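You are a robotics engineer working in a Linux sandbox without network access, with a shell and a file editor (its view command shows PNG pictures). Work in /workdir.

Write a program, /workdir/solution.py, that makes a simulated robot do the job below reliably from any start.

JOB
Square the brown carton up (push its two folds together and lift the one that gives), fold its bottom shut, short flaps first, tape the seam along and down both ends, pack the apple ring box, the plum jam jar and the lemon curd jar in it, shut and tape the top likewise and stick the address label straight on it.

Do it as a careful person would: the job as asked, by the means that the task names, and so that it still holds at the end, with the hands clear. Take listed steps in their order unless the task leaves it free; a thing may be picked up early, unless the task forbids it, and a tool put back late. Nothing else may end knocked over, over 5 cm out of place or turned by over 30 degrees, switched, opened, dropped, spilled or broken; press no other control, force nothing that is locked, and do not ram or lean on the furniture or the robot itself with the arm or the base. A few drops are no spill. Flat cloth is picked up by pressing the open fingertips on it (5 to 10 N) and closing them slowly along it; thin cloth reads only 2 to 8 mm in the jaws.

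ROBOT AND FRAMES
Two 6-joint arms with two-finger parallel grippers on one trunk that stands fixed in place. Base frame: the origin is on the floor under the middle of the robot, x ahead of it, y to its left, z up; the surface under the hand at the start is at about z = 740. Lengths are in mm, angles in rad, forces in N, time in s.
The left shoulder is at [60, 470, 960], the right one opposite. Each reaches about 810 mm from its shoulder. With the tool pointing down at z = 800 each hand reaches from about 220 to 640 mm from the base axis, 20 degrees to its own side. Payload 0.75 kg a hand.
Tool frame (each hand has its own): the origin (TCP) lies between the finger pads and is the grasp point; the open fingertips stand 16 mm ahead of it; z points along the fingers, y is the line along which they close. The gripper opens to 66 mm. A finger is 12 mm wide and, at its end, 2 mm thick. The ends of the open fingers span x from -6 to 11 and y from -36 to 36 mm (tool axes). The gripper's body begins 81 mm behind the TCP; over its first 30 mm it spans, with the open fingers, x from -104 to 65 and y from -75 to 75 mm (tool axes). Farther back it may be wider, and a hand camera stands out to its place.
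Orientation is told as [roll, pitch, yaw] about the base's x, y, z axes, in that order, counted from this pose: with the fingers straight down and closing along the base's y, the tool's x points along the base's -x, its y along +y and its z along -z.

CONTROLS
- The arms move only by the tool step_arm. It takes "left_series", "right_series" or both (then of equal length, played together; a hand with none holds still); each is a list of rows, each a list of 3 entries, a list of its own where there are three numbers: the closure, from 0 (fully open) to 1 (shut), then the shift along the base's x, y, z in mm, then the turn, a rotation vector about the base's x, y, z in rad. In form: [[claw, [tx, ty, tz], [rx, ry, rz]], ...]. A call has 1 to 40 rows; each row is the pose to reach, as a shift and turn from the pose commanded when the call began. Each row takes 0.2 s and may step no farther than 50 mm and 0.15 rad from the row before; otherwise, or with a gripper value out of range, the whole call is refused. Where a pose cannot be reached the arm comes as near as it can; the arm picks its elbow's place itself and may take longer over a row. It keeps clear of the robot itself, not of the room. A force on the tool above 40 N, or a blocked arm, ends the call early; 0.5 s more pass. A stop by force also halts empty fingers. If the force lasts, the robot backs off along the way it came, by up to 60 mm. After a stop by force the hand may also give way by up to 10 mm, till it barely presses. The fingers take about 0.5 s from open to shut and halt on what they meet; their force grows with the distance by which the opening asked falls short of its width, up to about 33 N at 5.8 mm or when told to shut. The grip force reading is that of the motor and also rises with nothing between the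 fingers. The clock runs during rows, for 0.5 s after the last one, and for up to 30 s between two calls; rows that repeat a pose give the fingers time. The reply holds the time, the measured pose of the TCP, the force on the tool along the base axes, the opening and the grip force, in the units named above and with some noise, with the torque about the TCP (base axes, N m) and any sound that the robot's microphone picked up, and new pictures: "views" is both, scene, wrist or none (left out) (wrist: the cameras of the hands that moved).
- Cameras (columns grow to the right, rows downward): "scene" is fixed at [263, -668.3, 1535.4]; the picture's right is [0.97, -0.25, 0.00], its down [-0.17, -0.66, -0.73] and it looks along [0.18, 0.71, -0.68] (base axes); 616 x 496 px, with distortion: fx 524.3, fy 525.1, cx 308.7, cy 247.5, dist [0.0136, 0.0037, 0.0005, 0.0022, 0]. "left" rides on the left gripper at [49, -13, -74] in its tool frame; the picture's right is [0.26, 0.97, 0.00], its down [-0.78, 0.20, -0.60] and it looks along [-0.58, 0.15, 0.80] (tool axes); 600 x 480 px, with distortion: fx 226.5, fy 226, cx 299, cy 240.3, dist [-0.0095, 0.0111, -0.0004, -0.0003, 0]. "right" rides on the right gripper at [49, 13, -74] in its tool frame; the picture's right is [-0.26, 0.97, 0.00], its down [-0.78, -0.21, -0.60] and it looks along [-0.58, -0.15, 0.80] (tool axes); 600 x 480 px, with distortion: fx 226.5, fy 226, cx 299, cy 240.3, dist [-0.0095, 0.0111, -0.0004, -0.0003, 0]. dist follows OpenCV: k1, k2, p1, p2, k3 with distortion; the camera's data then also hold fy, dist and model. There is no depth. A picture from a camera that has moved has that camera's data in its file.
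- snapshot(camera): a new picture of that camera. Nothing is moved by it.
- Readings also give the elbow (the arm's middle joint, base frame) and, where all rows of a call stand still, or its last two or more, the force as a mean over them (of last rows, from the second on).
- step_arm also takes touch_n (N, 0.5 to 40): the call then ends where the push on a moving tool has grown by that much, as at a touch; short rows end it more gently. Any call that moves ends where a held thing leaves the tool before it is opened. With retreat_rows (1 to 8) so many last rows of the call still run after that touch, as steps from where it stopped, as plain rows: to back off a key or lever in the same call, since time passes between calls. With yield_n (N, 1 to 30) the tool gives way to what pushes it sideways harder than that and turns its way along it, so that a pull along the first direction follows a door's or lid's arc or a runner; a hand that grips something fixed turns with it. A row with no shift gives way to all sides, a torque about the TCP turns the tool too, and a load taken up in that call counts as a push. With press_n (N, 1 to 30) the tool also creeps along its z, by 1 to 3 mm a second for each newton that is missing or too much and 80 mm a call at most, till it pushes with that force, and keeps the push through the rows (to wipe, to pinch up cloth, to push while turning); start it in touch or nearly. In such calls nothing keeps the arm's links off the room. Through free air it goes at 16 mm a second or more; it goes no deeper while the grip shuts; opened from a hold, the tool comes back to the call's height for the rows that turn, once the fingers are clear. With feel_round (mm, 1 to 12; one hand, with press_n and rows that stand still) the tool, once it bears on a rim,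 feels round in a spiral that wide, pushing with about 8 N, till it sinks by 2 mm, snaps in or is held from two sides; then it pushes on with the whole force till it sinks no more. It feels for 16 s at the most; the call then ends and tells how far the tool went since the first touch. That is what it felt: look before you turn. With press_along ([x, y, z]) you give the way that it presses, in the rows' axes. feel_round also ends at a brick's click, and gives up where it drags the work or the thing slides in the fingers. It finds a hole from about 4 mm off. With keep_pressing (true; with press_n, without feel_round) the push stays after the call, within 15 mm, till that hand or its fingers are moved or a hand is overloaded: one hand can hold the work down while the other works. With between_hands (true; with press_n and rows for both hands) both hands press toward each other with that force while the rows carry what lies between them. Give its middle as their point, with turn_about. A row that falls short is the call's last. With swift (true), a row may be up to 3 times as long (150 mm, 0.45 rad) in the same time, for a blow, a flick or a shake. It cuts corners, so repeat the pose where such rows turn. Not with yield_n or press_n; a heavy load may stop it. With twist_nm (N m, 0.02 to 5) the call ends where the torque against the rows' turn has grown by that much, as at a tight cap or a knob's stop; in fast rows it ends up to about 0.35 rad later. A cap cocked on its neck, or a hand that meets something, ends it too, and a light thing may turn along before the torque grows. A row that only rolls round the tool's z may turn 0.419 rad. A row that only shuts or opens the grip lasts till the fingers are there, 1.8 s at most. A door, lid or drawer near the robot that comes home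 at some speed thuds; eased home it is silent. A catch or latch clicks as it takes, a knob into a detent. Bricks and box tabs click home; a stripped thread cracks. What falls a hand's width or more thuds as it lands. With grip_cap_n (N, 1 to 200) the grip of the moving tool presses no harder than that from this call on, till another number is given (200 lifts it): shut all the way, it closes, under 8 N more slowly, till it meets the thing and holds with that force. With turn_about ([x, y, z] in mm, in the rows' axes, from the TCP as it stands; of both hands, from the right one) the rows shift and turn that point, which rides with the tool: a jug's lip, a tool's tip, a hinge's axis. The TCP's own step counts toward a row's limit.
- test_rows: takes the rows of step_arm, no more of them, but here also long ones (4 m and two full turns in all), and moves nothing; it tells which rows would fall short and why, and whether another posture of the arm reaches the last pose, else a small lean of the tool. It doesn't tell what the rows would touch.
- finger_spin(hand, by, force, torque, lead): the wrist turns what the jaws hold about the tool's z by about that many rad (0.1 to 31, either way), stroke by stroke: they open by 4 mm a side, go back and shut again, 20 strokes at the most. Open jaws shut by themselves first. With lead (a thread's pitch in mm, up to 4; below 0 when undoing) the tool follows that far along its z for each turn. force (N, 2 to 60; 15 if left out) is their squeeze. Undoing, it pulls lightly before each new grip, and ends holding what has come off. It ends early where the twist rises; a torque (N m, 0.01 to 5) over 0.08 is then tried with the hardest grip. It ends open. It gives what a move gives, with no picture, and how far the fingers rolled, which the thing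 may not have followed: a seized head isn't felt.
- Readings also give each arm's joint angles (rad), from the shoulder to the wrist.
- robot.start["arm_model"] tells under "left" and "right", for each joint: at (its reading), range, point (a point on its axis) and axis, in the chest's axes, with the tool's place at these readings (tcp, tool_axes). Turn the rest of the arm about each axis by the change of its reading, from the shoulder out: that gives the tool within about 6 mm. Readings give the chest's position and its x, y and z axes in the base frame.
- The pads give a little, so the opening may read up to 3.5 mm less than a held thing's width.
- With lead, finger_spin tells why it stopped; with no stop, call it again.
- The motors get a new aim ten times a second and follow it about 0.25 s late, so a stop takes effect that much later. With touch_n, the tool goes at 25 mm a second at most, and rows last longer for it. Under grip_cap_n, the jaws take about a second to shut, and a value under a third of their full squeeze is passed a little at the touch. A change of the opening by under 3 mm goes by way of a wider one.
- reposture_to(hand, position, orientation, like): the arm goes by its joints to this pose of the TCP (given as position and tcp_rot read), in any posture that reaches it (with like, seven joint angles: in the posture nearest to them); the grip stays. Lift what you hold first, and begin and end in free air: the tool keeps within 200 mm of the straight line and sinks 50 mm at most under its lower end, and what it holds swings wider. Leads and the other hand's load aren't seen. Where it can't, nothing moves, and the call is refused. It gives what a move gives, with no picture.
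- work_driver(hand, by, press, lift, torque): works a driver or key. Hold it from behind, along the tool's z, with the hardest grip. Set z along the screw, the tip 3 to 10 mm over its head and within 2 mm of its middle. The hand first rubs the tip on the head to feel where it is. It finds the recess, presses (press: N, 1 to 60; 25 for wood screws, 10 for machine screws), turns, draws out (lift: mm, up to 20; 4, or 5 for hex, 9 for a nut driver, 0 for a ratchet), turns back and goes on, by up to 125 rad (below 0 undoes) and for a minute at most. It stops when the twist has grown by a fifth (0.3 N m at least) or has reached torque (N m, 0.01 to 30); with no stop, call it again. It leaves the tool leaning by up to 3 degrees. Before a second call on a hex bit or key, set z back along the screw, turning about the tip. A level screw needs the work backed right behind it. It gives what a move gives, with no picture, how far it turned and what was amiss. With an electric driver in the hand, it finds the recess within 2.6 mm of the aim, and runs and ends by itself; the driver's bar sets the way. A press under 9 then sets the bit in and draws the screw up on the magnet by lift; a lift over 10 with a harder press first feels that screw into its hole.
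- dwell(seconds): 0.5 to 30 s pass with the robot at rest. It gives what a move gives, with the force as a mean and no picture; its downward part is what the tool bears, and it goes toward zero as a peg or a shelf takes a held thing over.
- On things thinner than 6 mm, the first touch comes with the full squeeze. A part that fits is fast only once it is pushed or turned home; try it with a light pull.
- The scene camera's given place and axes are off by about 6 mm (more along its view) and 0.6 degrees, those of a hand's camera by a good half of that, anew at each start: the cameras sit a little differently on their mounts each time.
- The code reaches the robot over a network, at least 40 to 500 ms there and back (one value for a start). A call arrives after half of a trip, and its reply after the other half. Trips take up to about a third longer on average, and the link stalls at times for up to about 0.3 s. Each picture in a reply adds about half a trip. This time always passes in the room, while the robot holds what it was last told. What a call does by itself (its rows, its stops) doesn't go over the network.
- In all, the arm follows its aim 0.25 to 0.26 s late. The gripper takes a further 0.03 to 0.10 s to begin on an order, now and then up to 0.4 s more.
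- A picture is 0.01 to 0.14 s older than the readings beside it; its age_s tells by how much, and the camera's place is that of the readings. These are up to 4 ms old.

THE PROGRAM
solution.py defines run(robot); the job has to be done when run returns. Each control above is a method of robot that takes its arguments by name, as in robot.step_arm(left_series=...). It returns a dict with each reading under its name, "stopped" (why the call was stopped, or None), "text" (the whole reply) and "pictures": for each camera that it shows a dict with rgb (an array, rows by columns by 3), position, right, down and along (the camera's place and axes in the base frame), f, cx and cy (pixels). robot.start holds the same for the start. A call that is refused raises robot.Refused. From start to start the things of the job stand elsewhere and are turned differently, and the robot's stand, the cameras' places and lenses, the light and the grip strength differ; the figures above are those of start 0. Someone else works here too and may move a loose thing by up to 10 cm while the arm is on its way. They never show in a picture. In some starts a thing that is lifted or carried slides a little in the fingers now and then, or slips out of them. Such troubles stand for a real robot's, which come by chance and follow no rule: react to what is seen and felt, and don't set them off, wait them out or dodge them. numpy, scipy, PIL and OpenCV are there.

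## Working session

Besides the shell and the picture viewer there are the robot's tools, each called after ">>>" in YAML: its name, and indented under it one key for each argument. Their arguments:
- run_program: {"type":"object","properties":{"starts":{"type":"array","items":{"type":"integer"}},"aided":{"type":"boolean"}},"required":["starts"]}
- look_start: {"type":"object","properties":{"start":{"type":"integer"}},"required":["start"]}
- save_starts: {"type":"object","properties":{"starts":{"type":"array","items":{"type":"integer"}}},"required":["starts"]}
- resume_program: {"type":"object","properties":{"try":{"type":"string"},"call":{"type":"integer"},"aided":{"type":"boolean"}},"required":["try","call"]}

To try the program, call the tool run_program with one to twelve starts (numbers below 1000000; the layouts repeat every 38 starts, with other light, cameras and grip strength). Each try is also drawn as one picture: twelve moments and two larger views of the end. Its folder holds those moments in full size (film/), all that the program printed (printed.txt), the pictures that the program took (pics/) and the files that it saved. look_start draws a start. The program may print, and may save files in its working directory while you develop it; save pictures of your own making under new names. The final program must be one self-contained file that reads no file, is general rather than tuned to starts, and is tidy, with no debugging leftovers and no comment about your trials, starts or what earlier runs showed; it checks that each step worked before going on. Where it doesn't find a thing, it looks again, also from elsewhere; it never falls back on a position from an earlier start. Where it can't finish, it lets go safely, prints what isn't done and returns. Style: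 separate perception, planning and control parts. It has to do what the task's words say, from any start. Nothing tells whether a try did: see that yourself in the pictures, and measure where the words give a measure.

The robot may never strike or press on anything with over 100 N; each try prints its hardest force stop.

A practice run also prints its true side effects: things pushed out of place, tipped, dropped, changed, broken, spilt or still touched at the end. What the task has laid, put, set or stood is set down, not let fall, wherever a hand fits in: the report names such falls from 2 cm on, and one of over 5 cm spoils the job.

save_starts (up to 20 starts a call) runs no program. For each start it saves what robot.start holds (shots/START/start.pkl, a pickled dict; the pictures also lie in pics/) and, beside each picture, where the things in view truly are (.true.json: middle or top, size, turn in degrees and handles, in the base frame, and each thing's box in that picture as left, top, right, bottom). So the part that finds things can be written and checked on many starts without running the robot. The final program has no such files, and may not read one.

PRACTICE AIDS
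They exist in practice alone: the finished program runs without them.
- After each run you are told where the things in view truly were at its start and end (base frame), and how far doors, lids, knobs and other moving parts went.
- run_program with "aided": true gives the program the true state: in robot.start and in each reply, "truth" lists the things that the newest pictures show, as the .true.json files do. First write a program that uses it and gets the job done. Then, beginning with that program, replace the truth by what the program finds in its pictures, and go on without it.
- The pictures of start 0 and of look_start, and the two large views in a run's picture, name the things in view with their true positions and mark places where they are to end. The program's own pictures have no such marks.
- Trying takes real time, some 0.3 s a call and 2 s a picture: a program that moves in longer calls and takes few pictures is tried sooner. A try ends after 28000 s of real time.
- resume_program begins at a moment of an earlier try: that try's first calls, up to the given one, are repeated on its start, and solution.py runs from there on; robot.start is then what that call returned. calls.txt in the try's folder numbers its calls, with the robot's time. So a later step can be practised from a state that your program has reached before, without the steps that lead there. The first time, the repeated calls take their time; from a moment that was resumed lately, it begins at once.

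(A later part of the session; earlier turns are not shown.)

>>> run_program:
  starts: [206,213,197,207,205,188,194]
  aided: true

```text
start 206: the program ran to its end; ended at 132 s after 49 calls; force stops 0; side effects: none; picture: runs/088_start206/film.png
truly, at the start (base frame, mm): brown carton middle [467.0, -172.0, 744.0], turned -85.0 degrees; apple ring box middle [552.0, 19.0, 771.0], turned 3.0 degrees; brown carton inside top [425.0, -176.0, 825.0], turned -85.0 degrees; plum jam jar middle [407.0, 46.0, 775.0], turned 97.0 degrees; lemon curd jar middle [384.0, 128.0, 775.0], turned 80.0 degrees; address label middle [603.0, 137.0, 815.0], turned -100.0 degrees; brown carton left bottom flap middle [380.0, -155.0, 750.0], turned to 0.0 degrees (shut 90.0, open 0.0); brown carton front bottom flap middle [379.0, -180.0, 744.0], turned to 0.0 degrees (shut 90.0, open 0.0); brown carton back bottom flap middle [393.0, -339.0, 753.0], turned to 0.0 degrees (shut 90.0, open 0.0); brown carton left wall middle [465.0, -147.0, 750.0], turned to 2.0 degrees (shut 90.0, open 0.0); brown carton right bottom flap middle [399.0, -364.0, 747.0], turned to -0.0 degrees (shut 90.0, open 0.0); brown carton back wall middle [482.0, -331.0, 753.0], turned to 178.0 degrees (shut 90.0, open 0.0); brown carton right wall middle [484.0, -357.0, 747.0], turned to 2.0 degrees (shut 90.0, open 0.0); brown carton left top flap middle [549.0, -139.0, 750.0], turned to 0.0 degrees (shut 90.0, open 0.0); brown carton front top flap middle [556.0, -164.0, 744.0], turned to 0.0 degrees (shut 90.0, open 0.0); brown carton back top flap middle [570.0, -323.0, 753.0], turned to 0.0 degrees (shut 90.0, open 0.0)
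truly, at the end (base frame, mm): apple ring box middle [552.0, 19.0, 771.0], turned 3.0 degrees; brown carton inside top [425.0, -176.0, 825.0], turned -85.0 degrees; plum jam jar middle [407.0, 46.0, 775.0], turned 97.0 degrees; lemon curd jar middle [384.0, 128.0, 775.0], turned 80.0 degrees; address label middle [603.0, 137.0, 815.0], turned -100.0 degrees; label feeder middle [629.0, 133.0, 777.0], turned -100.0 degrees; brown carton left top flap middle [549.0, -139.0, 750.0], turned to 0.0 degrees (shut 90.0, open 0.0); brown carton left wall middle [465.0, -147.0, 750.0], turned to 2.0 degrees (shut 90.0, open 0.0); brown carton front top flap middle [556.0, -164.0, 744.0], turned to 0.0 degrees (shut 90.0, open 0.0); brown carton left bottom flap middle [380.0, -155.0, 750.0], turned to 0.0 degrees (shut 90.0, open 0.0); brown carton front bottom flap middle [379.0, -180.0, 744.0], turned to 0.0 degrees (shut 90.0, open 0.0); brown carton back top flap middle [570.0, -323.0, 753.0], turned to 0.0 degrees (shut 90.0, open 0.0); brown carton back wall middle [482.0, -331.0, 753.0], turned to 178.0 degrees (shut 90.0, open 0.0); brown carton right top flap middle [568.0, -349.0, 747.0], turned to -0.0 degrees (shut 90.0, open 0.0); brown carton back bottom flap middle [393.0, -339.0, 753.0], turned to 0.0 degrees (shut 90.0, open 0.0); brown carton right wall middle [484.0, -357.0, 747.0], turned to 2.0 degrees (shut 90.0, open 0.0)
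truly, parts that move: brown carton left bottom flap turns from 90 (shut) to 0 (open) degrees: 0 at the start, 0 to 0 on the way, 0 at the end; brown carton front bottom flap turns from 90 (shut) to 0 (open) degrees: 0 at the start, 0 to 0 on the way, 0 at the end; brown carton back bottom flap turns from 90 (shut) to 0 (open) degrees: 0 at the start, 0 to 0 on the way, 0 at the end; brown carton left wall turns from 90 (shut) to 0 (open) degrees: 2 at the start, 2 to 2 on the way, 2 at the end; brown carton right bottom flap turns from 90 (shut) to 0 (open) degrees: -0 at the start, -0 to -0 on the way, -0 at the end; brown carton back wall turns from 90 (shut) to 0 (open) degrees: 178 at the start, 178 to 178 on the way, 178 at the end; brown carton right wall turns from 90 (shut) to 0 (open) degrees: 2 at the start, 2 to 2 on the way, 2 at the end; brown carton left top flap turns from 90 (shut) to 0 (open) degrees: 0 at the start, 0 to 0 on the way, 0 at the end
IndexError: list index out of range

start 213: the program ran to its end; ended at 126 s after 49 calls; force stops 0; side effects: none; picture: runs/088_start213/film.png
truly, at the start (base frame, mm): apple ring box middle [599.0, -63.0, 772.0], turned 172.0 degrees; brown carton inside top [480.0, -217.0, 825.0], turned -90.0 degrees; plum jam jar middle [540.0, 155.0, 775.0], turned -87.0 degrees; lemon curd jar middle [399.0, 158.0, 775.0], turned -88.0 degrees; address label middle [632.0, 88.0, 815.0], turned -90.0 degrees; brown carton left bottom flap middle [437.0, -192.0, 750.0], turned to 0.0 degrees (shut 90.0, open 0.0); brown carton front bottom flap middle [433.0, -217.0, 744.0], turned to 0.0 degrees (shut 90.0, open 0.0); brown carton back bottom flap middle [433.0, -377.0, 753.0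], turned to 0.0 degrees (shut 90.0, open 0.0); brown carton left wall middle [522.0, -192.0, 750.0], turned to 2.0 degrees (shut 90.0, open 0.0); brown carton right bottom flap middle [437.0, -402.0, 747.0], turned to -0.0 degrees (shut 90.0, open 0.0); brown carton back wall middle [522.0, -377.0, 753.0], turned to 178.0 degrees (shut 90.0, open 0.0); brown carton right wall middle [522.0, -402.0, 747.0], turned to 2.0 degrees (shut 90.0, open 0.0); brown carton left top flap middle [607.0, -192.0, 750.0], turned to 0.0 degrees (shut 90.0, open 0.0); brown carton front top flap middle [611.0, -217.0, 744.0], turned to 0.0 degrees (shut 90.0, open 0.0); brown carton back top flap middle [611.0, -377.0, 753.0], turned to 0.0 degrees (shut 90.0, open 0.0); brown carton right top flap middle [607.0, -402.0, 747.0], turned to -0.0 degrees (shut 90.0, open 0.0)
truly, at the end (base frame, mm): brown carton middle [522.0, -217.0, 744.0], turned -90.0 degrees; apple ring box middle [599.0, -63.0, 772.0], turned 172.0 degrees; brown carton inside top [480.0, -217.0, 825.0], turned -90.0 degrees; plum jam jar middle [540.0, 155.0, 775.0], turned -87.0 degrees; lemon curd jar middle [399.0, 158.0, 775.0], turned -88.0 degrees; address label middle [632.0, 88.0, 815.0], turned -90.0 degrees; brown carton left top flap middle [607.0, -192.0, 750.0], turned to 0.0 degrees (shut 90.0, open 0.0); brown carton left wall middle [522.0, -192.0, 750.0], turned to 2.0 degrees (shut 90.0, open 0.0); label feeder middle [658.0, 88.0, 777.0], turned -90.0 degrees; brown carton front top flap middle [611.0, -217.0, 744.0], turned to 0.0 degrees (shut 90.0, open 0.0); brown carton left bottom flap middle [437.0, -192.0, 750.0], turned to 0.0 degrees (shut 90.0, open 0.0); brown carton front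 bottom flap middle [433.0, -217.0, 744.0], turned to 0.0 degrees (shut 90.0, open 0.0); brown carton back top flap middle [611.0, -377.0, 753.0], turned to 0.0 degrees (shut 90.0, open 0.0); brown carton back wall middle [522.0, -377.0, 753.0], turned to 178.0 degrees (shut 90.0, open 0.0); brown carton back bottom flap middle [433.0, -377.0, 753.0], turned to 0.0 degrees (shut 90.0, open 0.0); brown carton right top flap middle [607.0, -402.0, 747.0], turned to -0.0 degrees (shut 90.0, open 0.0)
truly, parts that move: brown carton left bottom flap turns from 90 (shut) to 0 (open) degrees: 0 at the start, 0 to 0 on the way, 0 at the end; brown carton front bottom flap turns from 90 (shut) to 0 (open) degrees: 0 at the start, 0 to 0 on the way, 0 at the end; brown carton back bottom flap turns from 90 (shut) to 0 (open) degrees: 0 at the start, 0 to 0 on the way, 0 at the end; brown carton left wall turns from 90 (shut) to 0 (open) degrees: 2 at the start, 2 to 2 on the way, 2 at the end; brown carton right bottom flap turns from 90 (shut) to 0 (open) degrees: -0 at the start, -0 to -0 on the way, -0 at the end; brown carton back wall turns from 90 (shut) to 0 (open) degrees: 178 at the start, 178 to 178 on the way, 178 at the end; brown carton right wall turns from 90 (shut) to 0 (open) degrees: 2 at the start, 2 to 2 on the way, 2 at the end; brown carton left top flap turns from 90 (shut) to 0 (open) degrees: 0 at the start, 0 to 0 on the way, 0 at the end
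IndexError: list index out of range

start 197: the program ran to its end; ended at 125 s after 49 calls; force stops 0; side effects: none; picture: runs/088_start197/film.png
truly, at the start (base frame, mm): brown carton middle [403.0, -236.0, 744.0], turned -76.0 degrees; apple ring box middle [372.0, -45.0, 771.0], turned -176.0 degrees; brown carton inside top [362.0, -246.0, 825.0], turned -76.0 degrees; plum jam jar middle [436.0, 156.0, 775.0], turned -167.0 degrees; lemon curd jar middle [328.0, 61.0, 775.0], turned 164.0 degrees; address label middle [554.0, 100.0, 815.0], turned -87.0 degrees; brown carton left bottom flap middle [314.0, -232.0, 750.0], turned to 0.0 degrees (shut 90.0, open 0.0); brown carton left wall middle [397.0, -211.0, 750.0], turned to 2.0 degrees (shut 90.0, open 0.0); brown carton front bottom flap middle [317.0, -257.0, 744.0], turned to 0.0 degrees (shut 90.0, open 0.0); brown carton left top flap middle [479.0, -191.0, 750.0], turned to 0.0 degrees (shut 90.0, open 0.0); brown carton front top flap middle [489.0, -215.0, 744.0], turned to 0.0 degrees (shut 90.0, open 0.0); label feeder middle [580.0, 102.0, 777.0], turned -87.0 degrees; brown carton back bottom flap middle [355.0, -412.0, 753.0], turned to 0.0 degrees (shut 90.0, open 0.0); brown carton back wall middle [441.0, -391.0, 753.0], turned to 178.0 degrees (shut 90.0, open 0.0); brown carton right bottom flap middle [364.0, -436.0, 747.0], turned to -0.0 degrees (shut 90.0, open 0.0); brown carton right wall middle [447.0, -416.0, 747.0], turned to 2.0 degrees (shut 90.0, open 0.0)
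truly, at the end (base frame, mm): brown carton middle [403.0, -236.0, 744.0], turned -76.0 degrees; apple ring box middle [372.0, -45.0, 771.0], turned -176.0 degrees; brown carton inside top [362.0, -246.0, 825.0], turned -76.0 degrees; plum jam jar middle [436.0, 156.0, 775.0], turned -167.0 degrees; lemon curd jar middle [328.0, 61.0, 775.0], turned 164.0 degrees; address label middle [554.0, 100.0, 815.0], turned -87.0 degrees; brown carton left wall middle [397.0, -211.0, 750.0], turned to 2.0 degrees (shut 90.0, open 0.0); brown carton left bottom flap middle [314.0, -232.0, 750.0], turned to 0.0 degrees (shut 90.0, open 0.0); brown carton left top flap middle [479.0, -191.0, 750.0], turned to 0.0 degrees (shut 90.0, open 0.0); brown carton front bottom flap middle [317.0, -257.0, 744.0], turned to 0.0 degrees (shut 90.0, open 0.0); brown carton front top flap middle [489.0, -215.0, 744.0], turned to 0.0 degrees (shut 90.0, open 0.0); label feeder middle [580.0, 102.0, 777.0], turned -87.0 degrees; brown carton back wall middle [441.0, -391.0, 753.0], turned to 178.0 degrees (shut 90.0, open 0.0); brown carton back bottom flap middle [355.0, -412.0, 753.0], turned to 0.0 degrees (shut 90.0, open 0.0); brown carton back top flap middle [527.0, -370.0, 753.0], turned to 0.0 degrees (shut 90.0, open 0.0); brown carton right wall middle [447.0, -416.0, 747.0], turned to 2.0 degrees (shut 90.0, open 0.0)
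truly, parts that move: brown carton left bottom flap turns from 90 (shut) to 0 (open) degrees: 0 at the start, 0 to 0 on the way, 0 at the end; brown carton left wall turns from 90 (shut) to 0 (open) degrees: 2 at the start, 2 to 2 on the way, 2 at the end; brown carton front bottom flap turns from 90 (shut) to 0 (open) degrees: 0 at the start, 0 to 0 on the way, 0 at the end; brown carton left top flap turns from 90 (shut) to 0 (open) degrees: 0 at the start, 0 to 0 on the way, 0 at the end; brown carton front top flap turns from 90 (shut) to 0 (open) degrees: 0 at the start, 0 to 0 on the way, 0 at the end; brown carton back bottom flap turns from 90 (shut) to 0 (open) degrees: 0 at the start, 0 to 0 on the way, 0 at the end; brown carton back wall turns from 90 (shut) to 0 (open) degrees: 178 at the start, 178 to 178 on the way, 178 at the end; brown carton right bottom flap turns from 90 (shut) to 0 (open) degrees: -0 at the start, -0 to -0 on the way, -0 at the end
IndexError: list index out of range

start 207: the program ran to its end; ended at 137 s after 49 calls; force stops 0; side effects: none; picture: runs/088_start207/film.png
truly, at the start (base frame, mm): brown carton middle [483.0, -169.0, 744.0], turned -79.0 degrees; apple ring box middle [443.0, 53.0, 771.0], turned 8.0 degrees; brown carton inside top [442.0, -177.0, 825.0], turned -79.0 degrees; plum jam jar middle [303.0, -45.0, 777.0], turned -4.0 degrees; lemon curd jar middle [423.0, 138.0, 775.0], turned -163.0 degrees; address label middle [603.0, 173.0, 815.0], turned -63.0 degrees; brown carton left bottom flap middle [395.0, -161.0, 750.0], turned to 0.0 degrees (shut 90.0, open 0.0); brown carton front bottom flap middle [396.0, -186.0, 744.0], turned to 0.0 degrees (shut 90.0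, open 0.0); brown carton left wall middle [478.0, -144.0, 750.0], turned to 2.0 degrees (shut 90.0, open 0.0); brown carton back bottom flap middle [427.0, -343.0, 753.0], turned to 0.0 degrees (shut 90.0, open 0.0); brown carton right bottom flap middle [436.0, -367.0, 747.0], turned to -0.0 degrees (shut 90.0, open 0.0); brown carton back wall middle [514.0, -326.0, 753.0], turned to 178.0 degrees (shut 90.0, open 0.0); brown carton left top flap middle [562.0, -128.0, 750.0], turned to 0.0 degrees (shut 90.0, open 0.0); label feeder middle [626.0, 185.0, 777.0], turned -63.0 degrees; brown carton front top flap middle [570.0, -152.0, 744.0], turned to 0.0 degrees (shut 90.0, open 0.0); brown carton right wall middle [519.0, -351.0, 747.0], turned to 2.0 degrees (shut 90.0, open 0.0)
truly, at the end (base frame, mm): brown carton middle [483.0, -169.0, 744.0], turned -79.0 degrees; apple ring box middle [443.0, 53.0, 771.0], turned 8.0 degrees; brown carton inside top [442.0, -177.0, 825.0], turned -79.0 degrees; plum jam jar middle [303.0, -45.0, 777.0], turned -4.0 degrees; lemon curd jar middle [423.0, 138.0, 775.0], turned -163.0 degrees; address label middle [603.0, 173.0, 815.0], turned -63.0 degrees; brown carton left bottom flap middle [395.0, -161.0, 750.0], turned to 0.0 degrees (shut 90.0, open 0.0); brown carton front bottom flap middle [396.0, -186.0, 744.0], turned to 0.0 degrees (shut 90.0, open 0.0); brown carton left wall middle [478.0, -144.0, 750.0], turned to 2.0 degrees (shut 90.0, open 0.0); brown carton left top flap middle [562.0, -128.0, 750.0], turned to 0.0 degrees (shut 90.0, open 0.0); brown carton front top flap middle [570.0, -152.0, 744.0], turned to 0.0 degrees (shut 90.0, open 0.0); brown carton back bottom flap middle [427.0, -343.0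, 753.0], turned to 0.0 degrees (shut 90.0, open 0.0); brown carton right bottom flap middle [436.0, -367.0, 747.0], turned to -0.0 degrees (shut 90.0, open 0.0); brown carton back wall middle [514.0, -326.0, 753.0], turned to 178.0 degrees (shut 90.0, open 0.0); brown carton right wall middle [519.0, -351.0, 747.0], turned to 2.0 degrees (shut 90.0, open 0.0); brown carton back top flap middle [601.0, -309.0, 753.0], turned to 0.0 degrees (shut 90.0, open 0.0)
truly, parts that move: brown carton left bottom flap turns from 90 (shut) to 0 (open) degrees: 0 at the start, 0 to 0 on the way, 0 at the end; brown carton front bottom flap turns from 90 (shut) to 0 (open) degrees: 0 at the start, 0 to 0 on the way, 0 at the end; brown carton left wall turns from 90 (shut) to 0 (open) degrees: 2 at the start, 2 to 2 on the way, 2 at the end; brown carton back bottom flap turns from 90 (shut) to 0 (open) degrees: 0 at the start, 0 to 0 on the way, 0 at the end; brown carton right bottom flap turns from 90 (shut) to 0 (open) degrees: -0 at the start, -0 to -0 on the way, -0 at the end; brown carton back wall turns from 90 (shut) to 0 (open) degrees: 178 at the start, 178 to 178 on the way, 178 at the end; brown carton left top flap turns from 90 (shut) to 0 (open) degrees: 0 at the start, 0 to 0 on the way, 0 at the end; brown carton front top flap turns from 90 (shut) to 0 (open) degrees: 0 at the start, 0 to 0 on the way, 0 at the end
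IndexError: list index out of range

start 205: the program ran to its end; ended at 134 s after 49 calls; force stops 0; side effects: none; picture: runs/088_start205/film.png
truly, at the start (base frame, mm): apple ring box middle [410.0, 172.0, 771.0], turned 173.0 degrees; brown carton inside top [456.0, -167.0, 825.0], turned -104.0 degrees; plum jam jar middle [418.0, 60.0, 775.0], turned -163.0 degrees; lemon curd jar middle [329.0, 23.0, 775.0], turned 147.0 degrees; address label middle [556.0, 98.0, 815.0], turned -96.0 degrees; brown carton left bottom flap middle [420.0, -132.0, 750.0], turned to 0.0 degrees (shut 90.0, open 0.0); brown carton front bottom flap middle [410.0, -156.0, 744.0], turned to 0.0 degrees (shut 90.0, open 0.0); brown carton back bottom flap middle [372.0, -311.0, 753.0], turned to 0.0 degrees (shut 90.0, open 0.0); brown carton right bottom flap middle [370.0, -336.0, 747.0], turned to -0.0 degrees (shut 90.0, open 0.0); brown carton left wall middle [503.0, -153.0, 750.0], turned to 2.0 degrees (shut 90.0, open 0.0); brown carton back wall middle [458.0, -332.0, 753.0], turned to 178.0 degrees (shut 90.0, open 0.0); label feeder middle [582.0, 95.0, 777.0], turned -96.0 degrees; brown carton right wall middle [452.0, -357.0, 747.0], turned to 2.0 degrees (shut 90.0, open 0.0); brown carton left top flap middle [585.0, -173.0, 750.0], turned to 0.0 degrees (shut 90.0, open 0.0); brown carton front top flap middle [583.0, -198.0, 744.0], turned to 0.0 degrees (shut 90.0, open 0.0)
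truly, at the end (base frame, mm): brown carton middle [497.0, -177.0, 744.0], turned -104.0 degrees; apple ring box middle [410.0, 172.0, 771.0], turned 173.0 degrees; brown carton inside top [456.0, -167.0, 825.0], turned -104.0 degrees; plum jam jar middle [418.0, 60.0, 775.0], turned -163.0 degrees; lemon curd jar middle [329.0, 23.0, 775.0], turned 147.0 degrees; address label middle [556.0, 98.0, 815.0], turned -96.0 degrees; label feeder middle [582.0, 95.0, 777.0], turned -96.0 degrees; brown carton left bottom flap middle [420.0, -132.0, 750.0], turned to 0.0 degrees (shut 90.0, open 0.0); brown carton front bottom flap middle [410.0, -156.0, 744.0], turned to 0.0 degrees (shut 90.0, open 0.0); brown carton left wall middle [503.0, -153.0, 750.0], turned to 2.0 degrees (shut 90.0, open 0.0); brown carton left top flap middle [585.0, -173.0, 750.0], turned to 0.0 degrees (shut 90.0, open 0.0); brown carton front top flap middle [583.0, -198.0, 744.0], turned to 0.0 degrees (shut 90.0, open 0.0); brown carton back bottom flap middle [372.0, -311.0, 753.0], turned to 0.0 degrees (shut 90.0, open 0.0); brown carton right bottom flap middle [370.0, -336.0, 747.0], turned to -0.0 degrees (shut 90.0, open 0.0); brown carton back wall middle [458.0, -332.0, 753.0], turned to 178.0 degrees (shut 90.0, open 0.0); brown carton right wall middle [452.0, -357.0, 747.0], turned to 2.0 degrees (shut 90.0, open 0.0)
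truly, parts that move: brown carton left bottom flap turns from 90 (shut) to 0 (open) degrees: 0 at the start, 0 to 0 on the way, 0 at the end; brown carton front bottom flap turns from 90 (shut) to 0 (open) degrees: 0 at the start, 0 to 0 on the way, 0 at the end; brown carton back bottom flap turns from 90 (shut) to 0 (open) degrees: 0 at the start, 0 to 0 on the way, 0 at the end; brown carton right bottom flap turns from 90 (shut) to 0 (open) degrees: -0 at the start, -0 to -0 on the way, -0 at the end; brown carton left wall turns from 90 (shut) to 0 (open) degrees: 2 at the start, 2 to 2 on the way, 2 at the end; brown carton back wall turns from 90 (shut) to 0 (open) degrees: 178 at the start, 178 to 178 on the way, 178 at the end; brown carton right wall turns from 90 (shut) to 0 (open) degrees: 2 at the start, 2 to 2 on the way, 2 at the end; brown carton left top flap turns from 90 (shut) to 0 (open) degrees: 0 at the start, 0 to 0 on the way, 0 at the end
IndexError: list index out of range

start 188: the program ran to its end; ended at 162 s after 56 calls; force stops 0; side effects: none; picture: runs/088_start188/film.png
truly, at the start (base frame, mm): brown carton middle [404.0, -86.0, 744.0], turned -82.0 degrees; apple ring box middle [492.0, 197.0, 771.0], turned -78.0 degrees; brown carton inside top [363.0, -92.0, 825.0], turned -82.0 degrees; plum jam jar middle [371.0, 258.0, 775.0], turned -71.0 degrees; lemon curd jar middle [632.0, 130.0, 775.0], turned -108.0 degrees; address label middle [625.0, 253.0, 815.0], turned -92.0 degrees; brown carton left bottom flap middle [317.0, -73.0, 750.0], turned to 0.0 degrees (shut 90.0, open 0.0); brown carton left wall middle [401.0, -61.0, 750.0], turned to 2.0 degrees (shut 90.0, open 0.0);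 brown carton front bottom flap middle [316.0, -98.0, 744.0], turned to 0.0 degrees (shut 90.0, open 0.0); brown carton left top flap middle [485.0, -50.0, 750.0], turned to 0.0 degrees (shut 90.0, open 0.0); brown carton front top flap middle [492.0, -74.0, 744.0], turned to 0.0 degrees (shut 90.0, open 0.0); brown carton back bottom flap middle [338.0, -257.0, 753.0], turned to 0.0 degrees (shut 90.0, open 0.0); brown carton back wall middle [426.0, -245.0, 753.0], turned to 178.0 degrees (shut 90.0, open 0.0); brown carton right bottom flap middle [346.0, -281.0, 747.0], turned to -0.0 degrees (shut 90.0, open 0.0); brown carton right wall middle [430.0, -270.0, 747.0], turned to 2.0 degrees (shut 90.0, open 0.0); brown carton back top flap middle [514.0, -233.0, 753.0], turned to 0.0 degrees (shut 90.0, open 0.0)
truly, at the end (base frame, mm): brown carton middle [404.0, -86.0, 744.0], turned -82.0 degrees; apple ring box middle [492.0, 197.0, 771.0], turned -78.0 degrees; brown carton inside top [363.0, -92.0, 825.0], turned -82.0 degrees; plum jam jar middle [371.0, 258.0, 775.0], turned -71.0 degrees; lemon curd jar middle [632.0, 130.0, 775.0], turned -108.0 degrees; address label middle [625.0, 253.0, 815.0], turned -92.0 degrees; brown carton left wall middle [401.0, -61.0, 750.0], turned to 2.0 degrees (shut 90.0, open 0.0); brown carton right wall middle [430.0, -270.0, 747.0], turned to 2.0 degrees (shut 90.0, open 0.0); brown carton back wall middle [426.0, -245.0, 753.0], turned to 178.0 degrees (shut 90.0, open 0.0); brown carton left bottom flap middle [317.0, -73.0, 750.0], turned to 0.0 degrees (shut 90.0, open 0.0); brown carton left top flap middle [485.0, -50.0, 750.0], turned to 0.0 degrees (shut 90.0, open 0.0); brown carton right bottom flap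 middle [346.0, -281.0, 747.0], turned to -0.0 degrees (shut 90.0, open 0.0); brown carton right top flap middle [514.0, -258.0, 747.0], turned to -0.0 degrees (shut 90.0, open 0.0); brown carton front bottom flap middle [316.0, -98.0, 744.0], turned to 0.0 degrees (shut 90.0, open 0.0); brown carton front top flap middle [492.0, -74.0, 744.0], turned to 0.0 degrees (shut 90.0, open 0.0); brown carton back bottom flap middle [338.0, -257.0, 753.0], turned to 0.0 degrees (shut 90.0, open 0.0)
truly, parts that move: brown carton left bottom flap turns from 90 (shut) to 0 (open) degrees: 0 at the start, 0 to 0 on the way, 0 at the end; brown carton left wall turns from 90 (shut) to 0 (open) degrees: 2 at the start, 2 to 2 on the way, 2 at the end; brown carton front bottom flap turns from 90 (shut) to 0 (open) degrees: 0 at the start, 0 to 0 on the way, 0 at the end; brown carton left top flap turns from 90 (shut) to 0 (open) degrees: 0 at the start, 0 to 0 on the way, 0 at the end; brown carton front top flap turns from 90 (shut) to 0 (open) degrees: 0 at the start, 0 to 0 on the way, 0 at the end; brown carton back bottom flap turns from 90 (shut) to 0 (open) degrees: 0 at the start, 0 to 0 on the way, 0 at the end; brown carton back wall turns from 90 (shut) to 0 (open) degrees: 178 at the start, 178 to 178 on the way, 178 at the end; brown carton right bottom flap turns from 90 (shut) to 0 (open) degrees: -0 at the start, -0 to -0 on the way, -0 at the end
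IndexError: list index out of range

start 194: the program ran to its end; ended at 154 s after 56 calls; force stops 0; side effects: none; picture: runs/088_start194/film.png
truly, at the start (base frame, mm): brown carton middle [372.0, -158.0, 744.0], turned -92.0 degrees; apple ring box middle [427.0, 75.0, 771.0], turned -90.0 degrees; brown carton inside top [330.0, -156.0, 825.0], turned -92.0 degrees; plum jam jar middle [311.0, 55.0, 775.0], turned 74.0 degrees; lemon curd jar middle [345.0, 197.0, 775.0], turned 156.0 degrees; address label middle [587.0, 181.0, 815.0], turned -113.0 degrees; brown carton left bottom flap middle [288.0, -130.0, 750.0], turned to 0.0 degrees (shut 90.0, open 0.0); brown carton left wall middle [373.0, -133.0, 750.0], turned to 2.0 degrees (shut 90.0, open 0.0); brown carton front bottom flap middle [284.0, -155.0, 744.0], turned to 0.0 degrees (shut 90.0, open 0.0); brown carton left top flap middle [458.0, -136.0, 750.0], turned to 0.0 degrees (shut 90.0, open 0.0); brown carton front top flap middle [461.0, -161.0, 744.0], turned to 0.0 degrees (shut 90.0, open 0.0); brown carton back bottom flap middle [278.0, -314.0, 753.0], turned to 0.0 degrees (shut 90.0, open 0.0); brown carton back wall middle [367.0, -318.0, 753.0], turned to 178.0 degrees (shut 90.0, open 0.0); brown carton back top flap middle [455.0, -321.0, 753.0], turned to 0.0 degrees (shut 90.0, open 0.0); label feeder middle [611.0, 171.0, 777.0], turned -113.0 degrees
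truly, at the end (base frame, mm): brown carton middle [372.0, -158.0, 744.0], turned -92.0 degrees; apple ring box middle [427.0, 75.0, 771.0], turned -90.0 degrees; brown carton inside top [330.0, -156.0, 825.0], turned -92.0 degrees; plum jam jar middle [311.0, 55.0, 775.0], turned 74.0 degrees; lemon curd jar middle [345.0, 197.0, 775.0], turned 156.0 degrees; address label middle [587.0, 181.0, 815.0], turned -113.0 degrees; brown carton left wall middle [373.0, -133.0, 750.0], turned to 2.0 degrees (shut 90.0, open 0.0); brown carton right wall middle [366.0, -343.0, 747.0], turned to 2.0 degrees (shut 90.0, open 0.0); brown carton back wall middle [367.0, -318.0, 753.0], turned to 178.0 degrees (shut 90.0, open 0.0); brown carton left bottom flap middle [288.0, -130.0, 750.0], turned to 0.0 degrees (shut 90.0, open 0.0); brown carton right bottom flap middle [281.0, -340.0, 747.0], turned to -0.0 degrees (shut 90.0, open 0.0); brown carton left top flap middle [458.0, -136.0, 750.0], turned to 0.0 degrees (shut 90.0, open 0.0); brown carton right top flap middle [451.0, -346.0, 747.0], turned to -0.0 degrees (shut 90.0, open 0.0); brown carton back bottom flap middle [278.0, -314.0, 753.0], turned to 0.0 degrees (shut 90.0, open 0.0); brown carton front bottom flap middle [284.0, -155.0, 744.0], turned to 0.0 degrees (shut 90.0, open 0.0); brown carton front top flap middle [461.0, -161.0, 744.0], turned to 0.0 degrees (shut 90.0, open 0.0)
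truly, parts that move: brown carton left bottom flap turns from 90 (shut) to 0 (open) degrees: 0 at the start, 0 to 0 on the way, 0 at the end; brown carton left wall turns from 90 (shut) to 0 (open) degrees: 2 at the start, 2 to 2 on the way, 2 at the end; brown carton front bottom flap turns from 90 (shut) to 0 (open) degrees: 0 at the start, 0 to 0 on the way, 0 at the end; brown carton left top flap turns from 90 (shut) to 0 (open) degrees: 0 at the start, 0 to 0 on the way, 0 at the end; brown carton front top flap turns from 90 (shut) to 0 (open) degrees: 0 at the start, 0 to 0 on the way, 0 at the end; brown carton back bottom flap turns from 90 (shut) to 0 (open) degrees: 0 at the start, 0 to 0 on the way, 0 at the end; brown carton back wall turns from 90 (shut) to 0 (open) degrees: 178 at the start, 178 to 178 on the way, 178 at the end; brown carton back top flap turns from 90 (shut) to 0 (open) degrees: 0 at the start, 0 to 0 on the way, 0 at the end
IndexError: list index out of range
```

```bash
cd /workdir; tail -25 runs/088_start206/log.txt | cut -c1-220; cat runs/088_start206/printed.txt | tail -20; cat dev/hook.py
```

```text
== 0 find the things #0 t=0 real=0
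> survey #0 t=0
     cal [ 491.2 -248.2    0. ] [193, 187, 137, 95, 91, 219, 56, 174, 199, 152, 143, 127, 67, 29, 287, 116, 116, 287]
     find #39 flat carton [472 -253 -85] err [-2.  -1.2  0.1] true [474 -252 -85 744 0]
     find #39 tape gun [525 -586 11] err [ 1.5 -1.7  0.2] true [524 -584 11 769 0]
     find #39 address label [602 135 -10] err [-1.2 -1.8 -0.3] true [603 137 -10 815 0]
     find #39 apple ring box [552 18 3] err [-0.4 -1.2 -0.5] true [552 19 3 771 0]
     find #39 plum jam jar [405 44 -0] err [-1.7 -1.6  0. ] true [407 46 97 775 0]
     find #39 lemon curd jar [383 126 -0] err [-0.9 -2.2 -0. ] true [384 128 80 775 0]
< survey  [474 -252 748 -85 0] lw=2
== 1 make room for the carton #39 t=86 real=208
> make_room #39 t=86
 > look_round #39 t=86
     find #44 flat carton [472 -253 -85] err [-1.5 -0.8  0.1] true [474 -252 -85 744 0]
     find #44 tape gun [526 -584 10] err [ 1.5 -0.5 -0.9] true [524 -584 11 769 0]
     find #44 address label [602 136 -9] err [-0.7 -1.1  0.9] true [603 137 -10 815 0]
     find #44 apple ring box [551 17 3] err [-1.1 -1.9 -0.4] true [552 19 3 771 0]
     find #44 plum jam jar [405 44 -0] err [-2.3 -1.8  0. ] true [407 46 97 775 0]
     find #44 lemon curd jar [383 127 0] err [-1.3 -1.2 -0. ] true [384 128 80 775 0]
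 < look_round  [474 -252 748 -85 0] lw=2
 > move #44 t=113 
  > transfer #44 t=113 left apple ring box 2.547624130382536  
     find #48 apple ring box [551 18 3] err [-0.9 -0.9 -0.4] true [552 19 3 771 0]
IndexError: list index out of range

IndexError: list index out of range



# ---------------------------------------------------------------- dev harness
import pickle,time,os,glob,copyreg
np.set_printoptions(precision=1,suppress=True,linewidth=200)
_LOG=[None]
def log(*a):
    if _LOG[0] is None: _LOG[0]=open('log.txt','w')
    print(*a,file=_LOG[0],flush=True)
class Spy:
    def __init__(s,r):
        s.rips=0; s.r=r; s.start=r.start; s.Refused=r.Refused; s.n=0; s.T={}; s.seen=set(); s.o=r.start; s.see(r.start)
    def see(s,o):
        if o.get('truth'): s.seen=set()
        for t in o.get('truth') or []: k=t['name'].replace('brown carton ',''); s.T[k]=t; s.seen.add(k)
        x=[l for l in o.get('text','').split('\n') if l and not l.startswith(('left_','right_','left joints','right joints','time','chest','pictures','truth','taken','stopped: None'))]
        if x==['heard: rip']: s.rips=getattr(s,'rips',0)+1; x=[]
        if x and s.n: log('   txt #%d'%s.n,' | '.join(x)[:200])
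        s.o={**s.o,**o}
    def __getattr__(s,k):
        if k.startswith('__'): raise AttributeError(k)
        f=getattr(s.r,k)
        def call(**a):
            try: o=f(**a)
            except s.Refused as e: log('   REFUSED',k,str(e)[:100]); raise
            s.n+=1; s.see(o); return o
        return call
def _pack(v):
    d=dict(v.__dict__); d['rgb']=cv2.imencode('.jpg',v.rgb[...,::-1],[1,98,cv2.IMWRITE_JPEG_SAMPLING_FACTOR,cv2.IMWRITE_JPEG_SAMPLING_FACTOR_444])[1]
    return {k:(tuple(x) if isinstance(x,Pose) else x) for k,x in d.items() if k!='cache'}
def unpack(d):
    v=View.__new__(View); v.__dict__.update(d); v.rgb=cv2.imdecode(d['rgb'],1)[...,::-1].copy(); v.given=Pose(*d['given']); v.cache={}
    if 'tool' in d: v.tool=Pose(*d['tool'])
    return v
import io,traceback,sys
SPIED=['seam_is_taped']; TRACE=(); STOP=99; SKIP=(); VERBOSE=True; PATCH=[]
class _P(pickle.Pickler):
    def persistent_id(s,o):
        if isinstance(o,Spy): return 'robot'
        if isinstance(o,type) and globals().get(o.__name__) is o: return 'c'+o.__name__
def _dumps(o): f=io.BytesIO(); _P(f).dump(o); return f.getvalue()
def _loads(b,r):
    class U(pickle.Unpickler):
        def persistent_load(s,k): return r if k=='robot' else globals()[k[1:]]
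    return U(io.BytesIO(b)).load()
def _i(v): return '['+' '.join('%.0f'%x for x in v)+']'
def _flaps(T): return ' '.join('%s=%.0f'%(k[0]+k.split()[1][0],t['now']) for k,t in sorted(T.items(),key=lambda kt:kt[0].split()[::-1]) if 'now' in t and (abs(t['now'])>1.5 and 'flap' in k or k=='left wall'))
def _true_carton(r):
    T=r.T
    if 'brown carton' not in T or 'back wall' not in T: return None
    a,b=vec(*T['brown carton']['centre']),vec(*T['back wall']['centre']); m=(a+b)/2
    ax=vec(*T.get('front top flap',T['back wall'])['axis']); ax=ax if abs(ax[2])<.7 else vec(*T['left wall']['axis'])
    return vec(*m,wrapped(azimuth(ax),180),T['brown carton']['tilt'])
def _true_place(r,name):
    T=r.T
    if name==FLAT_CARTON:
        c=T.get('brown carton'); return c and vec(*(vec(*c['centre'])+heading(c['yaw'])*80)[:2],c['yaw'],c['centre'][2],c['tilt'])
    name=LABEL if name==STUCK_LABEL else name; t=T.get('blue tape gun' if name==GUN else name); return t and vec(*t['centre'][:2],t['yaw']+90*(name==LABEL),t['centre'][2],t['tilt'])
def _gun_err(v,ih,T):
    t=T.get('blue tape gun'); g=compose(v.tool,ih)
    if not t: return ''
    c=(vec(*t['centre'])-g.p)@g.R; h=(vec(*t['handles'][0])-g.p)@g.R
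    return 'centre %s roller w %.1f'%(_i(c),c[2]+(c[2]-h[2])*139/94)
def _conv(c): return Carton(*c[:5],*[{'open':OPEN,'shut':SHUT,None:(None,None,None,None)}.get(x,x) for x in c[5:]])
def _old(job):
    job.body.__dict__.setdefault('sounds',[]); job.__dict__.setdefault('taken',None); job.__dict__.setdefault('gun_home',None)
    if job.scene and job.scene.carton: job.scene.carton=_conv(job.scene.carton)
def run(robot):
    r=Spy(robot); job=Job(r); first=0; states={}; kept=[]; t0=time.time()
    def key(o): return (o['time'],*o['left_position'],*o['right_position'])
    if robot.start['time']>0:
        best=(25,)
        for f in sorted(glob.glob('/workdir/runs/*/state.pkl'))[::-1][:60]:
            for k,x in pickle.load(open(f,'rb')).items():
                e=np.abs(vec(*k[1:])-key(robot.start)[1:]).max()+abs(k[0]-robot.start['time'])/(1+.01*k[0])
                if e<best[0]: best=(e,f,x)
        first,r.n,T,job=_loads(best[2],r); r.T={**T,**r.T}; job.body.take(robot.start); _old(job); log('restored',best[:2],first)
    depth=[0]
    def hands(): return ' '.join('%s%s m%s F%s g%.0f'%(a.hand[0],_i(a.tip),_i(a.miss()),_i(a.force),a.gap) for a in job.body.arms.values())
    def wrap(name):
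        f=getattr(Job,name)
        def g(s,*a,**k):
            log('%s> %s #%d t=%.0f'%(' '*depth[0],name,r.n,r.o['time']),*[x if isinstance(x,(str,int,float)) else x.hand if isinstance(x,Arm) else _i(x) if isinstance(x,np.ndarray) else '' for x in a]); depth[0]+=1
            try: out=f(s,*a,**k)
            finally: depth[0]-=1
            tc=_true_carton(r); log('%s< %s'%(' '*depth[0],name),out if out is not None else '',tc is not None and _i(tc),_flaps(r.T)); return out
        setattr(Job,name,g)
    for n,f in list(vars(Job).items()):
        if callable(f) and n not in('__init__','steps','travel','space','spaces','pictures','rest','tour','clamp','trim_together','set_flaps','hold_gun','label_way','look_again','look_at_carton','look_at_gun','search','carry','leave_walls','reach_for_walls','roller_at','roll_to','find_near','find_anywhere','shows_elsewhere','reach_for','reach_for_gun','gun_is_seated','set_down') and not n.startswith('_'): wrap(n)
    def keep(tag,views,*more):
        kept.append((tag,r.n,[_pack(v) for v in views],{k:dict(t,seen=k in r.seen) for k,t in r.T.items()},*more))
        with open('views.pkl','ab') as f: pickle.dump(kept.pop(),f)
    G=globals(); _find,_fc,_fh,_go,_cal=find,find_carton,find_gun_in_hand,Body.go,calibrate
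    def find_(views,name,*a,**k):
        x=_find(views,name,*a,**k); t=_true_place(r,name)
        log('     find #%d'%r.n,name,x is not None and _i(x),'err',x is not None and t is not None and np.r_[x[:2]-t[:2],wrapped(x[2]-t[2],180)*(len(KINDS[name].yaws)>1)],'true',t is not None and _i(t))
        if len(views)<5 or name==GUN: keep('find',views,name,a,k)
        return x
    def fc(views,c,span):
        x,f=_fc(views,c,span); t=_true_carton(r)
        log('     carton #%d'%r.n,span,_i(x[:4]),'moved',_i(np.subtract(x[:3],c[:3])),'err',t is not None and np.subtract(x[:3],t[[0,1,3]]),'share %.2f n %d'%f[1:],c[4:],_flaps(r.T))
        keep('carton',views,tuple(c),span); return x,f
    def fh(view,exp):
        x=_fh(view,exp); log('     in hand #%d'%r.n,x and (x.p-exp.p,np.degrees(spin_of(x.R@exp.R.T))),x and _gun_err(view,x,r.T)); keep('hand',[view],tuple(exp)); return x
    def go(s,poses,*a,**k):
        try: _go(s,poses,*a,**k)
        finally:
            fr=[f for f in traceback.extract_stack()[:-1] if f.name not in('go','shift','grip','g','clamp')][-1]
            if VERBOSE and 'roll_along' not in [f.name for f in traceback.extract_stack()]: log('       #%d %s:%d'%(r.n,fr.name[:10],fr.lineno),hands())
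            elif VERBOSE:
                c=job.scene.carton; g=compose(job.right.pose,job.in_hand); p=g.p+g.R@ROLLER-c.rim; F=job.right.force
                log('       ~%d'%r.n,_i([p@c.e,p@c.n,p[2]-2]),'F',_i([F@c.e,F@c.n,F[2]]),'ax %.0f %.0f'%(np.degrees(g.R[:,2]@c.e),np.degrees(g.R[2,2])),'rips',r.rips)
            if any(t in f.name for t in TRACE for f in traceback.extract_stack()):
                r.snapshot(camera='scene'); x=''
                if job.in_hand is not None:
                    v=s.snapshot(RIGHT); ih=_fh(v,job.in_hand); c=job.scene.carton; T=r.T['blue tape gun']; rel=lambda p:_i([(p-c.rim)@c.e,(p-c.rim)@c.n,p[2]-c.rim[2]-2])
                    s_=turn(c.n,11.2)@unit(vec(*T['centre'])-T['handles'][0]); tr=vec(*T['centre'])+139*s_-50.5*np.cross(-c.n,s_)
                    g=ih and compose(job.right.pose,ih); x='roller true %s seen %s slant %.0f/%.0f'%(rel(tr),g and rel(g.p+g.R@ROLLER),-np.degrees(np.arcsin(s_@c.e)),-np.degrees(np.arcsin(g.R[:,0]@c.e)) if g else 99)
                tc=_true_carton(r); log('            T',tc is not None and _i(tc),_flaps(r.T),x)
    def cal(views,m):
        o=_cal(views,m); log('     cal',o[1],o[2]); return o
    def spy(name):
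        f=G[name]
        def g(views,*a):
            x=f(views,*a); log('     %s #%d'%(name,r.n),x); keep(name,views,*[tuple(v) if isinstance(v,tuple) else v for v in a]); return x
        G[name]=g
    for name in SPIED: spy(name)
    G.update(find=find_,find_carton=fc,find_gun_in_hand=fh,calibrate=cal); Body.go=go
    for p in PATCH: p(job,r)
    steps=job.steps()
    for i,(what,step) in list(enumerate(steps))[first:]:
        reply=job.body.reply; job.body.reply=None; states[key(r.o)]=_dumps((i,r.n,r.T,job)); job.body.reply=reply; pickle.dump(states,open('state.pkl','wb'))
        if i>STOP: return print('stop at',i,'#%d'%r.n)
        log('== %d %s #%d t=%.0f real=%.0f'%(i,what,r.n,r.o['time'],time.time()-t0))
        if i in SKIP: continue
        try: step()
        except (Trouble,robot.Refused) as e:
            w='/'.join('%s:%d'%(f.name,f.lineno) for f in traceback.extract_tb(e.__traceback__) if f.name not in('g','run'))
            log('FAIL',e,w); print('FAIL',i,'#%d'%r.n,str(e)[:100],w); job.pictures(job.left,job.right); return
        except Exception: log(traceback.format_exc()); print(traceback.format_exc()[-600:]); return
    log('== done #%d t=%.0f real=%.0f'%(r.n,r.o['time'],time.time()-t0)); print('done')
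```

```bash
cd /workdir; diff tmp/solution_087.py tmp/sol.py; grep -n "def carry" -A32 src/6_job.py; grep -n "def transfer" -A50 src/6_job.py; grep -n "def travel" -A22 src/6_job.py; grep -n "def look_again" -A25 src/6_job.py; tail -4 runs/088_start206/calls.txt | cut -c1-200
```

```text
652c652
< def find(views, name, middle, half, mat, *expected):
---
> def find(views, name, middle, half, mat, *expected, least=0.45):
668c668
<     if score < 0.45:
---
>     if score < least:
1785c1785
<     def find_near(self, name, views, half=25):
---
>     def find_near(self, name, views, half=25, **options):
1787c1787
<         return find(views, name, level(place, 0), half, self.scene.mat, place)
---
>         return find(views, name, level(place, 0), half, self.scene.mat, place, **options)
1792a1793,1794
>         if place is None and name == APPLES:    # from close by, only a part of the box may be in the picture
>             place = self.find_near(name, views, least=0.25)
1900a1903,1906
>         def raised(low):
>             highs = (moved(low, Z * up) for up in (130, 90, 40))
>             return next((high for high in highs if space.allows([low, high], -30) and space.allows([high], 0)), low)
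> 
1908c1914,1918
<         return self.travel(arm, pose, flipped=False, margin=15)
---
>         with suppress(Unreachable):
>             return self.travel(arm, pose, flipped=False, margin=15)
>         arm.go(raised(arm.aim), step=20)
>         self.travel(arm, raised(pose), flipped=False, margin=8)
>         return arm.go(pose, step=20)
2282,2283c2292,2293
<         press(2, 73, 18)
<         press(16, 73, 18)
---
>         for angle in 2, 16, 28, 37:    # a fresh crease gives only to a push near the flap's edge
>             press(angle, 73, 18)
2288c2298
<             press(28, 71, 18, aside)
---
>             press(30, 71, 18, aside)
2290c2300
<             press(42, 49, 14, aside)
---
>             press(44, 50, 14, aside)
229:    def carry(self, arm, pose, height):
230-        """Carry what is held to a pose, in straight lines by way of a height if that can be done."""
231-        def raised(low):
232-            highs = (moved(low, Z * up) for up in (130, 90, 40))
233-            return next((high for high in highs if space.allows([low, high], -30) and space.allows([high], 0)), low)
234-
235-        space = self.space(arm)
236-        for extra, drawn_in in itertools.product((0, 50), (0, 40, 80)):
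237-            way = [Pose(level(p + unit(FLAT * (arm.chain.shoulder - p)) * drawn_in, height + extra), R)
238-                   for p, R in (arm.aim, pose)]
239-            if space.allows([arm.aim, *way, pose], -30) and space.allows(way, 8):
240-                with suppress(Unreachable):
241-                    return arm.go(*way, pose, step=20)
242-        with suppress(Unreachable):
243-            return self.travel(arm, pose, flipped=False, margin=15)
244-        arm.go(raised(arm.aim), step=20)
245-        self.travel(arm, raised(pose), flipped=False, margin=8)
246-        return arm.go(pose, step=20)
247-
248:    def carry_low(self, arm, pose):
249-        """Carry what is held just above the table, so that it cannot fall far, or else over the other things."""
250-        way = low_way(self.scene, self.space(arm), arm.aim, pose)
251-        if way:
252-            with suppress(Unreachable):
253-                return arm.go(*way, step=16)
254-        return self.carry(arm, pose, 905)
255-
256-    def move(self, plan):
257-        """Move one of the goods on the table, unless it is not where the plan takes it to be."""
258-        def bring():
259-            self.carry_low(arm, moved(pose, Z * 30))
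260-            arm.settle(1.5, 1)
261-            return pose
262-
263-        name, arm = plan.name, self.body.arms[plan.hand]
264-        on_mat = (np.abs(plan.place - self.scene.mat)[:2] < MAT_HALF + 10).all()
265-        pose = moved(grasp(name, plan.place, plan.end_heading, plan.hold._replace(cant=0)), Z * 2 * on_mat)
266-        if self.transfer(arm, name, plan.start_heading, plan.hold, bring):
267-            arm.shift(Z * 70, step=12)
268-            self.scene.places[name] = plan.place
269-            self.look_again(name, arm)
270-
271-    def pack_goods(self):
272-        """Pack with the right hand; the left one brings what is beyond its reach."""
273-        scene = self.scene
274-        for attempt in range(20):
275-            waiting = [name for name in GOODS if name in scene.places]
276-            if not waiting:
277-                return
278-            self.look_round()
279-            self.centre_carton(30)
280-            spaces = self.spaces()
190:    def transfer(self, arm, name, toward, hold, bring):
191-        """Take one of the goods and set it down at the pose over which it is brought; False if that failed."""
192-        pose = self.reach_for(arm, name, toward, hold)
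193-        if pose is None:
194-            return False
195-        place = self.scene.places.pop(name)
196-        thing = solid(name, place)
197-        balls = [[*(thing.centre + thing.R[:, 0] * s - pose.p) @ pose.R, 44]
198-                 for s in ([-32, 0, 32] if name == APPLES else [0])]
199-        try:
200-            with suppress(Stopped):
201-                arm.go(pose, step=6)
202-                arm.grip(1)
203-            if not 40 < arm.gap < (63 if name == APPLES else 56):
204-                raise Slipped(f"the {name} is not between the fingers")
205-            arm.carry(0.15, (thing.centre - pose.p) @ pose.R, balls, ZERO)
206-            self.taken = arm, pose
207-            with suppress(Stopped):
208-                arm.go(moved(pose, Z * 30), step=8)
209-            self.set_down(arm, bring())
210-            return True
211-        except Slipped:
212-            self.taken = None
213-            with suppress(Stopped):
214-                arm.grip(0)
215-                arm.shift(Z * 40)
216-            if not (self.scene.carton and self.scene.carton.is_under(arm.pose.p)):
217-                self.scene.places[name] = place
218-                self.look_again(name, arm)
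219-            return False
220-
221-    def set_down(self, arm, pose):
222-        """Let a thing down and open the hand; if it has slid in the fingers, it may land early."""
223-        self.taken = None
224-        arm.let_go()
225-        with suppress(Stopped):
226-            arm.go(pose, step=4)
227-        arm.grip(0, hold=2, least=4)
228-
229-    def carry(self, arm, pose, height):
230-        """Carry what is held to a pose, in straight lines by way of a height if that can be done."""
231-        def raised(low):
232-            highs = (moved(low, Z * up) for up in (130, 90, 40))
233-            return next((high for high in highs if space.allows([low, high], -30) and space.allows([high], 0)), low)
234-
235-        space = self.space(arm)
236-        for extra, drawn_in in itertools.product((0, 50), (0, 40, 80)):
237-            way = [Pose(level(p + unit(FLAT * (arm.chain.shoulder - p)) * drawn_in, height + extra), R)
238-                   for p, R in (arm.aim, pose)]
239-            if space.allows([arm.aim, *way, pose], -30) and space.allows(way, 8):
240-                with suppress(Unreachable):
42:    def travel(self, arm, pose, *without, **options):
43-        self.body.travel(arm, pose, self.scene.solids(*without), **options)
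44-
45-    def space(self, arm, *without, closure=None):
46-        return self.body.space(arm, self.scene.solids(*without), closure)
47-
48-    def pictures(self, *arms):
49-        return [self.body.snapshot(name) for name in ["scene"] + [arm.hand for arm in arms]]
50-
51-    def rest(self, arm):
52-        """Draw a hand back to where it hides nothing and its camera has the work in view."""
53-        side = -arm.chain.sign
54-        pose = viewpoint(vec(105, -25 + 245 * side, 1085), vec(410, -90 + 100 * side, 820), -90 * side)
55-        self.travel(arm, pose, flipped=False, closure=0)
56-
57-    def tour(self, arm, target, count, solids=None):
58-        """Pictures of a target from different sides."""
59-        solids = solids or self.scene.solids()
60-        options = [option for distance in (330, 400)
61-                   for option in viewpoints(self.body.space(arm, solids, 0), target, distance, (8, 25, 42))]
62-        for _, pose in varied(options, arm.goal, count) if options else ():
63-            try:
64-                self.body.travel(arm, pose, solids, False, 0)
117:    def look_again(self, name, *arms):
118-        """Find a thing anew from where the hands are; tells how far it is from where it was."""
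119-        before, views = self.scene.places[name], self.pictures(*arms)
120-        place = self.find_near(name, views)
121-        if place is None and name == APPLES:    # from close by, only a part of the box may be in the picture
122-            place = self.find_near(name, views, least=0.25)
123-        if place is None:
124-            self.search(name, views)
125-            return np.inf
126-        self.scene.places[name] = place
127-        return gone(name, before, place)
128-
129-    def shows_elsewhere(self, name, views, half=110):
130-        """Whether a thing is seen at another place, which is then noted; a hidden thing keeps its place."""
131-        place = self.find_near(name, views)
132-        if place is None:
133-            place = self.find_near(name, views, half)
134-        if place is None or gone(name, self.scene.places[name], place) < 12:
135-            return False
136-        self.scene.places[name] = place
137-        return True
138-
139-    def look_round(self):
140-        """Draw both hands back and see whether the things still are where they were."""
141-        self.rest(self.right)
142-        self.rest(self.left)
46 129.7 s step_arm
47 129.8 s snapshot
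48 130.1 s snapshot
49 132.4 s step_arm
```

```bash
cd /workdir; python3 - <<'E'
import sys,traceback
def f(): return traceback.extract_stack()
print(len(f())); sys.tracebacklimit=0; print(len(f()))
E
grep -h "^==" runs/087_start20[56].../log.txt 2>/dev/null; for s in 205 206 207 213 204; do echo $s; grep -h "^==\|> fold_left_flap" runs/087_start$s/log.txt | cut -c1-90 | head -9; done; ls runs/087_start206; grep -h "^==\|> fold_left_flap" runs/086_start197/log.txt runs/085_start19[47]/log.txt | head -30
```

```text
2
0
205
206
207
213
204
calls.txt
film
film.png
pics
printed.txt
solution.py
grep: runs/087_start205/log.txt: No such file or directory
grep: runs/087_start206/log.txt: No such file or directory
grep: runs/087_start207/log.txt: No such file or directory
grep: runs/087_start213/log.txt: No such file or directory
grep: runs/087_start204/log.txt: No such file or directory
grep: runs/086_start197/log.txt: No such file or directory
grep: runs/085_start19[47]/log.txt: No such file or directory
```

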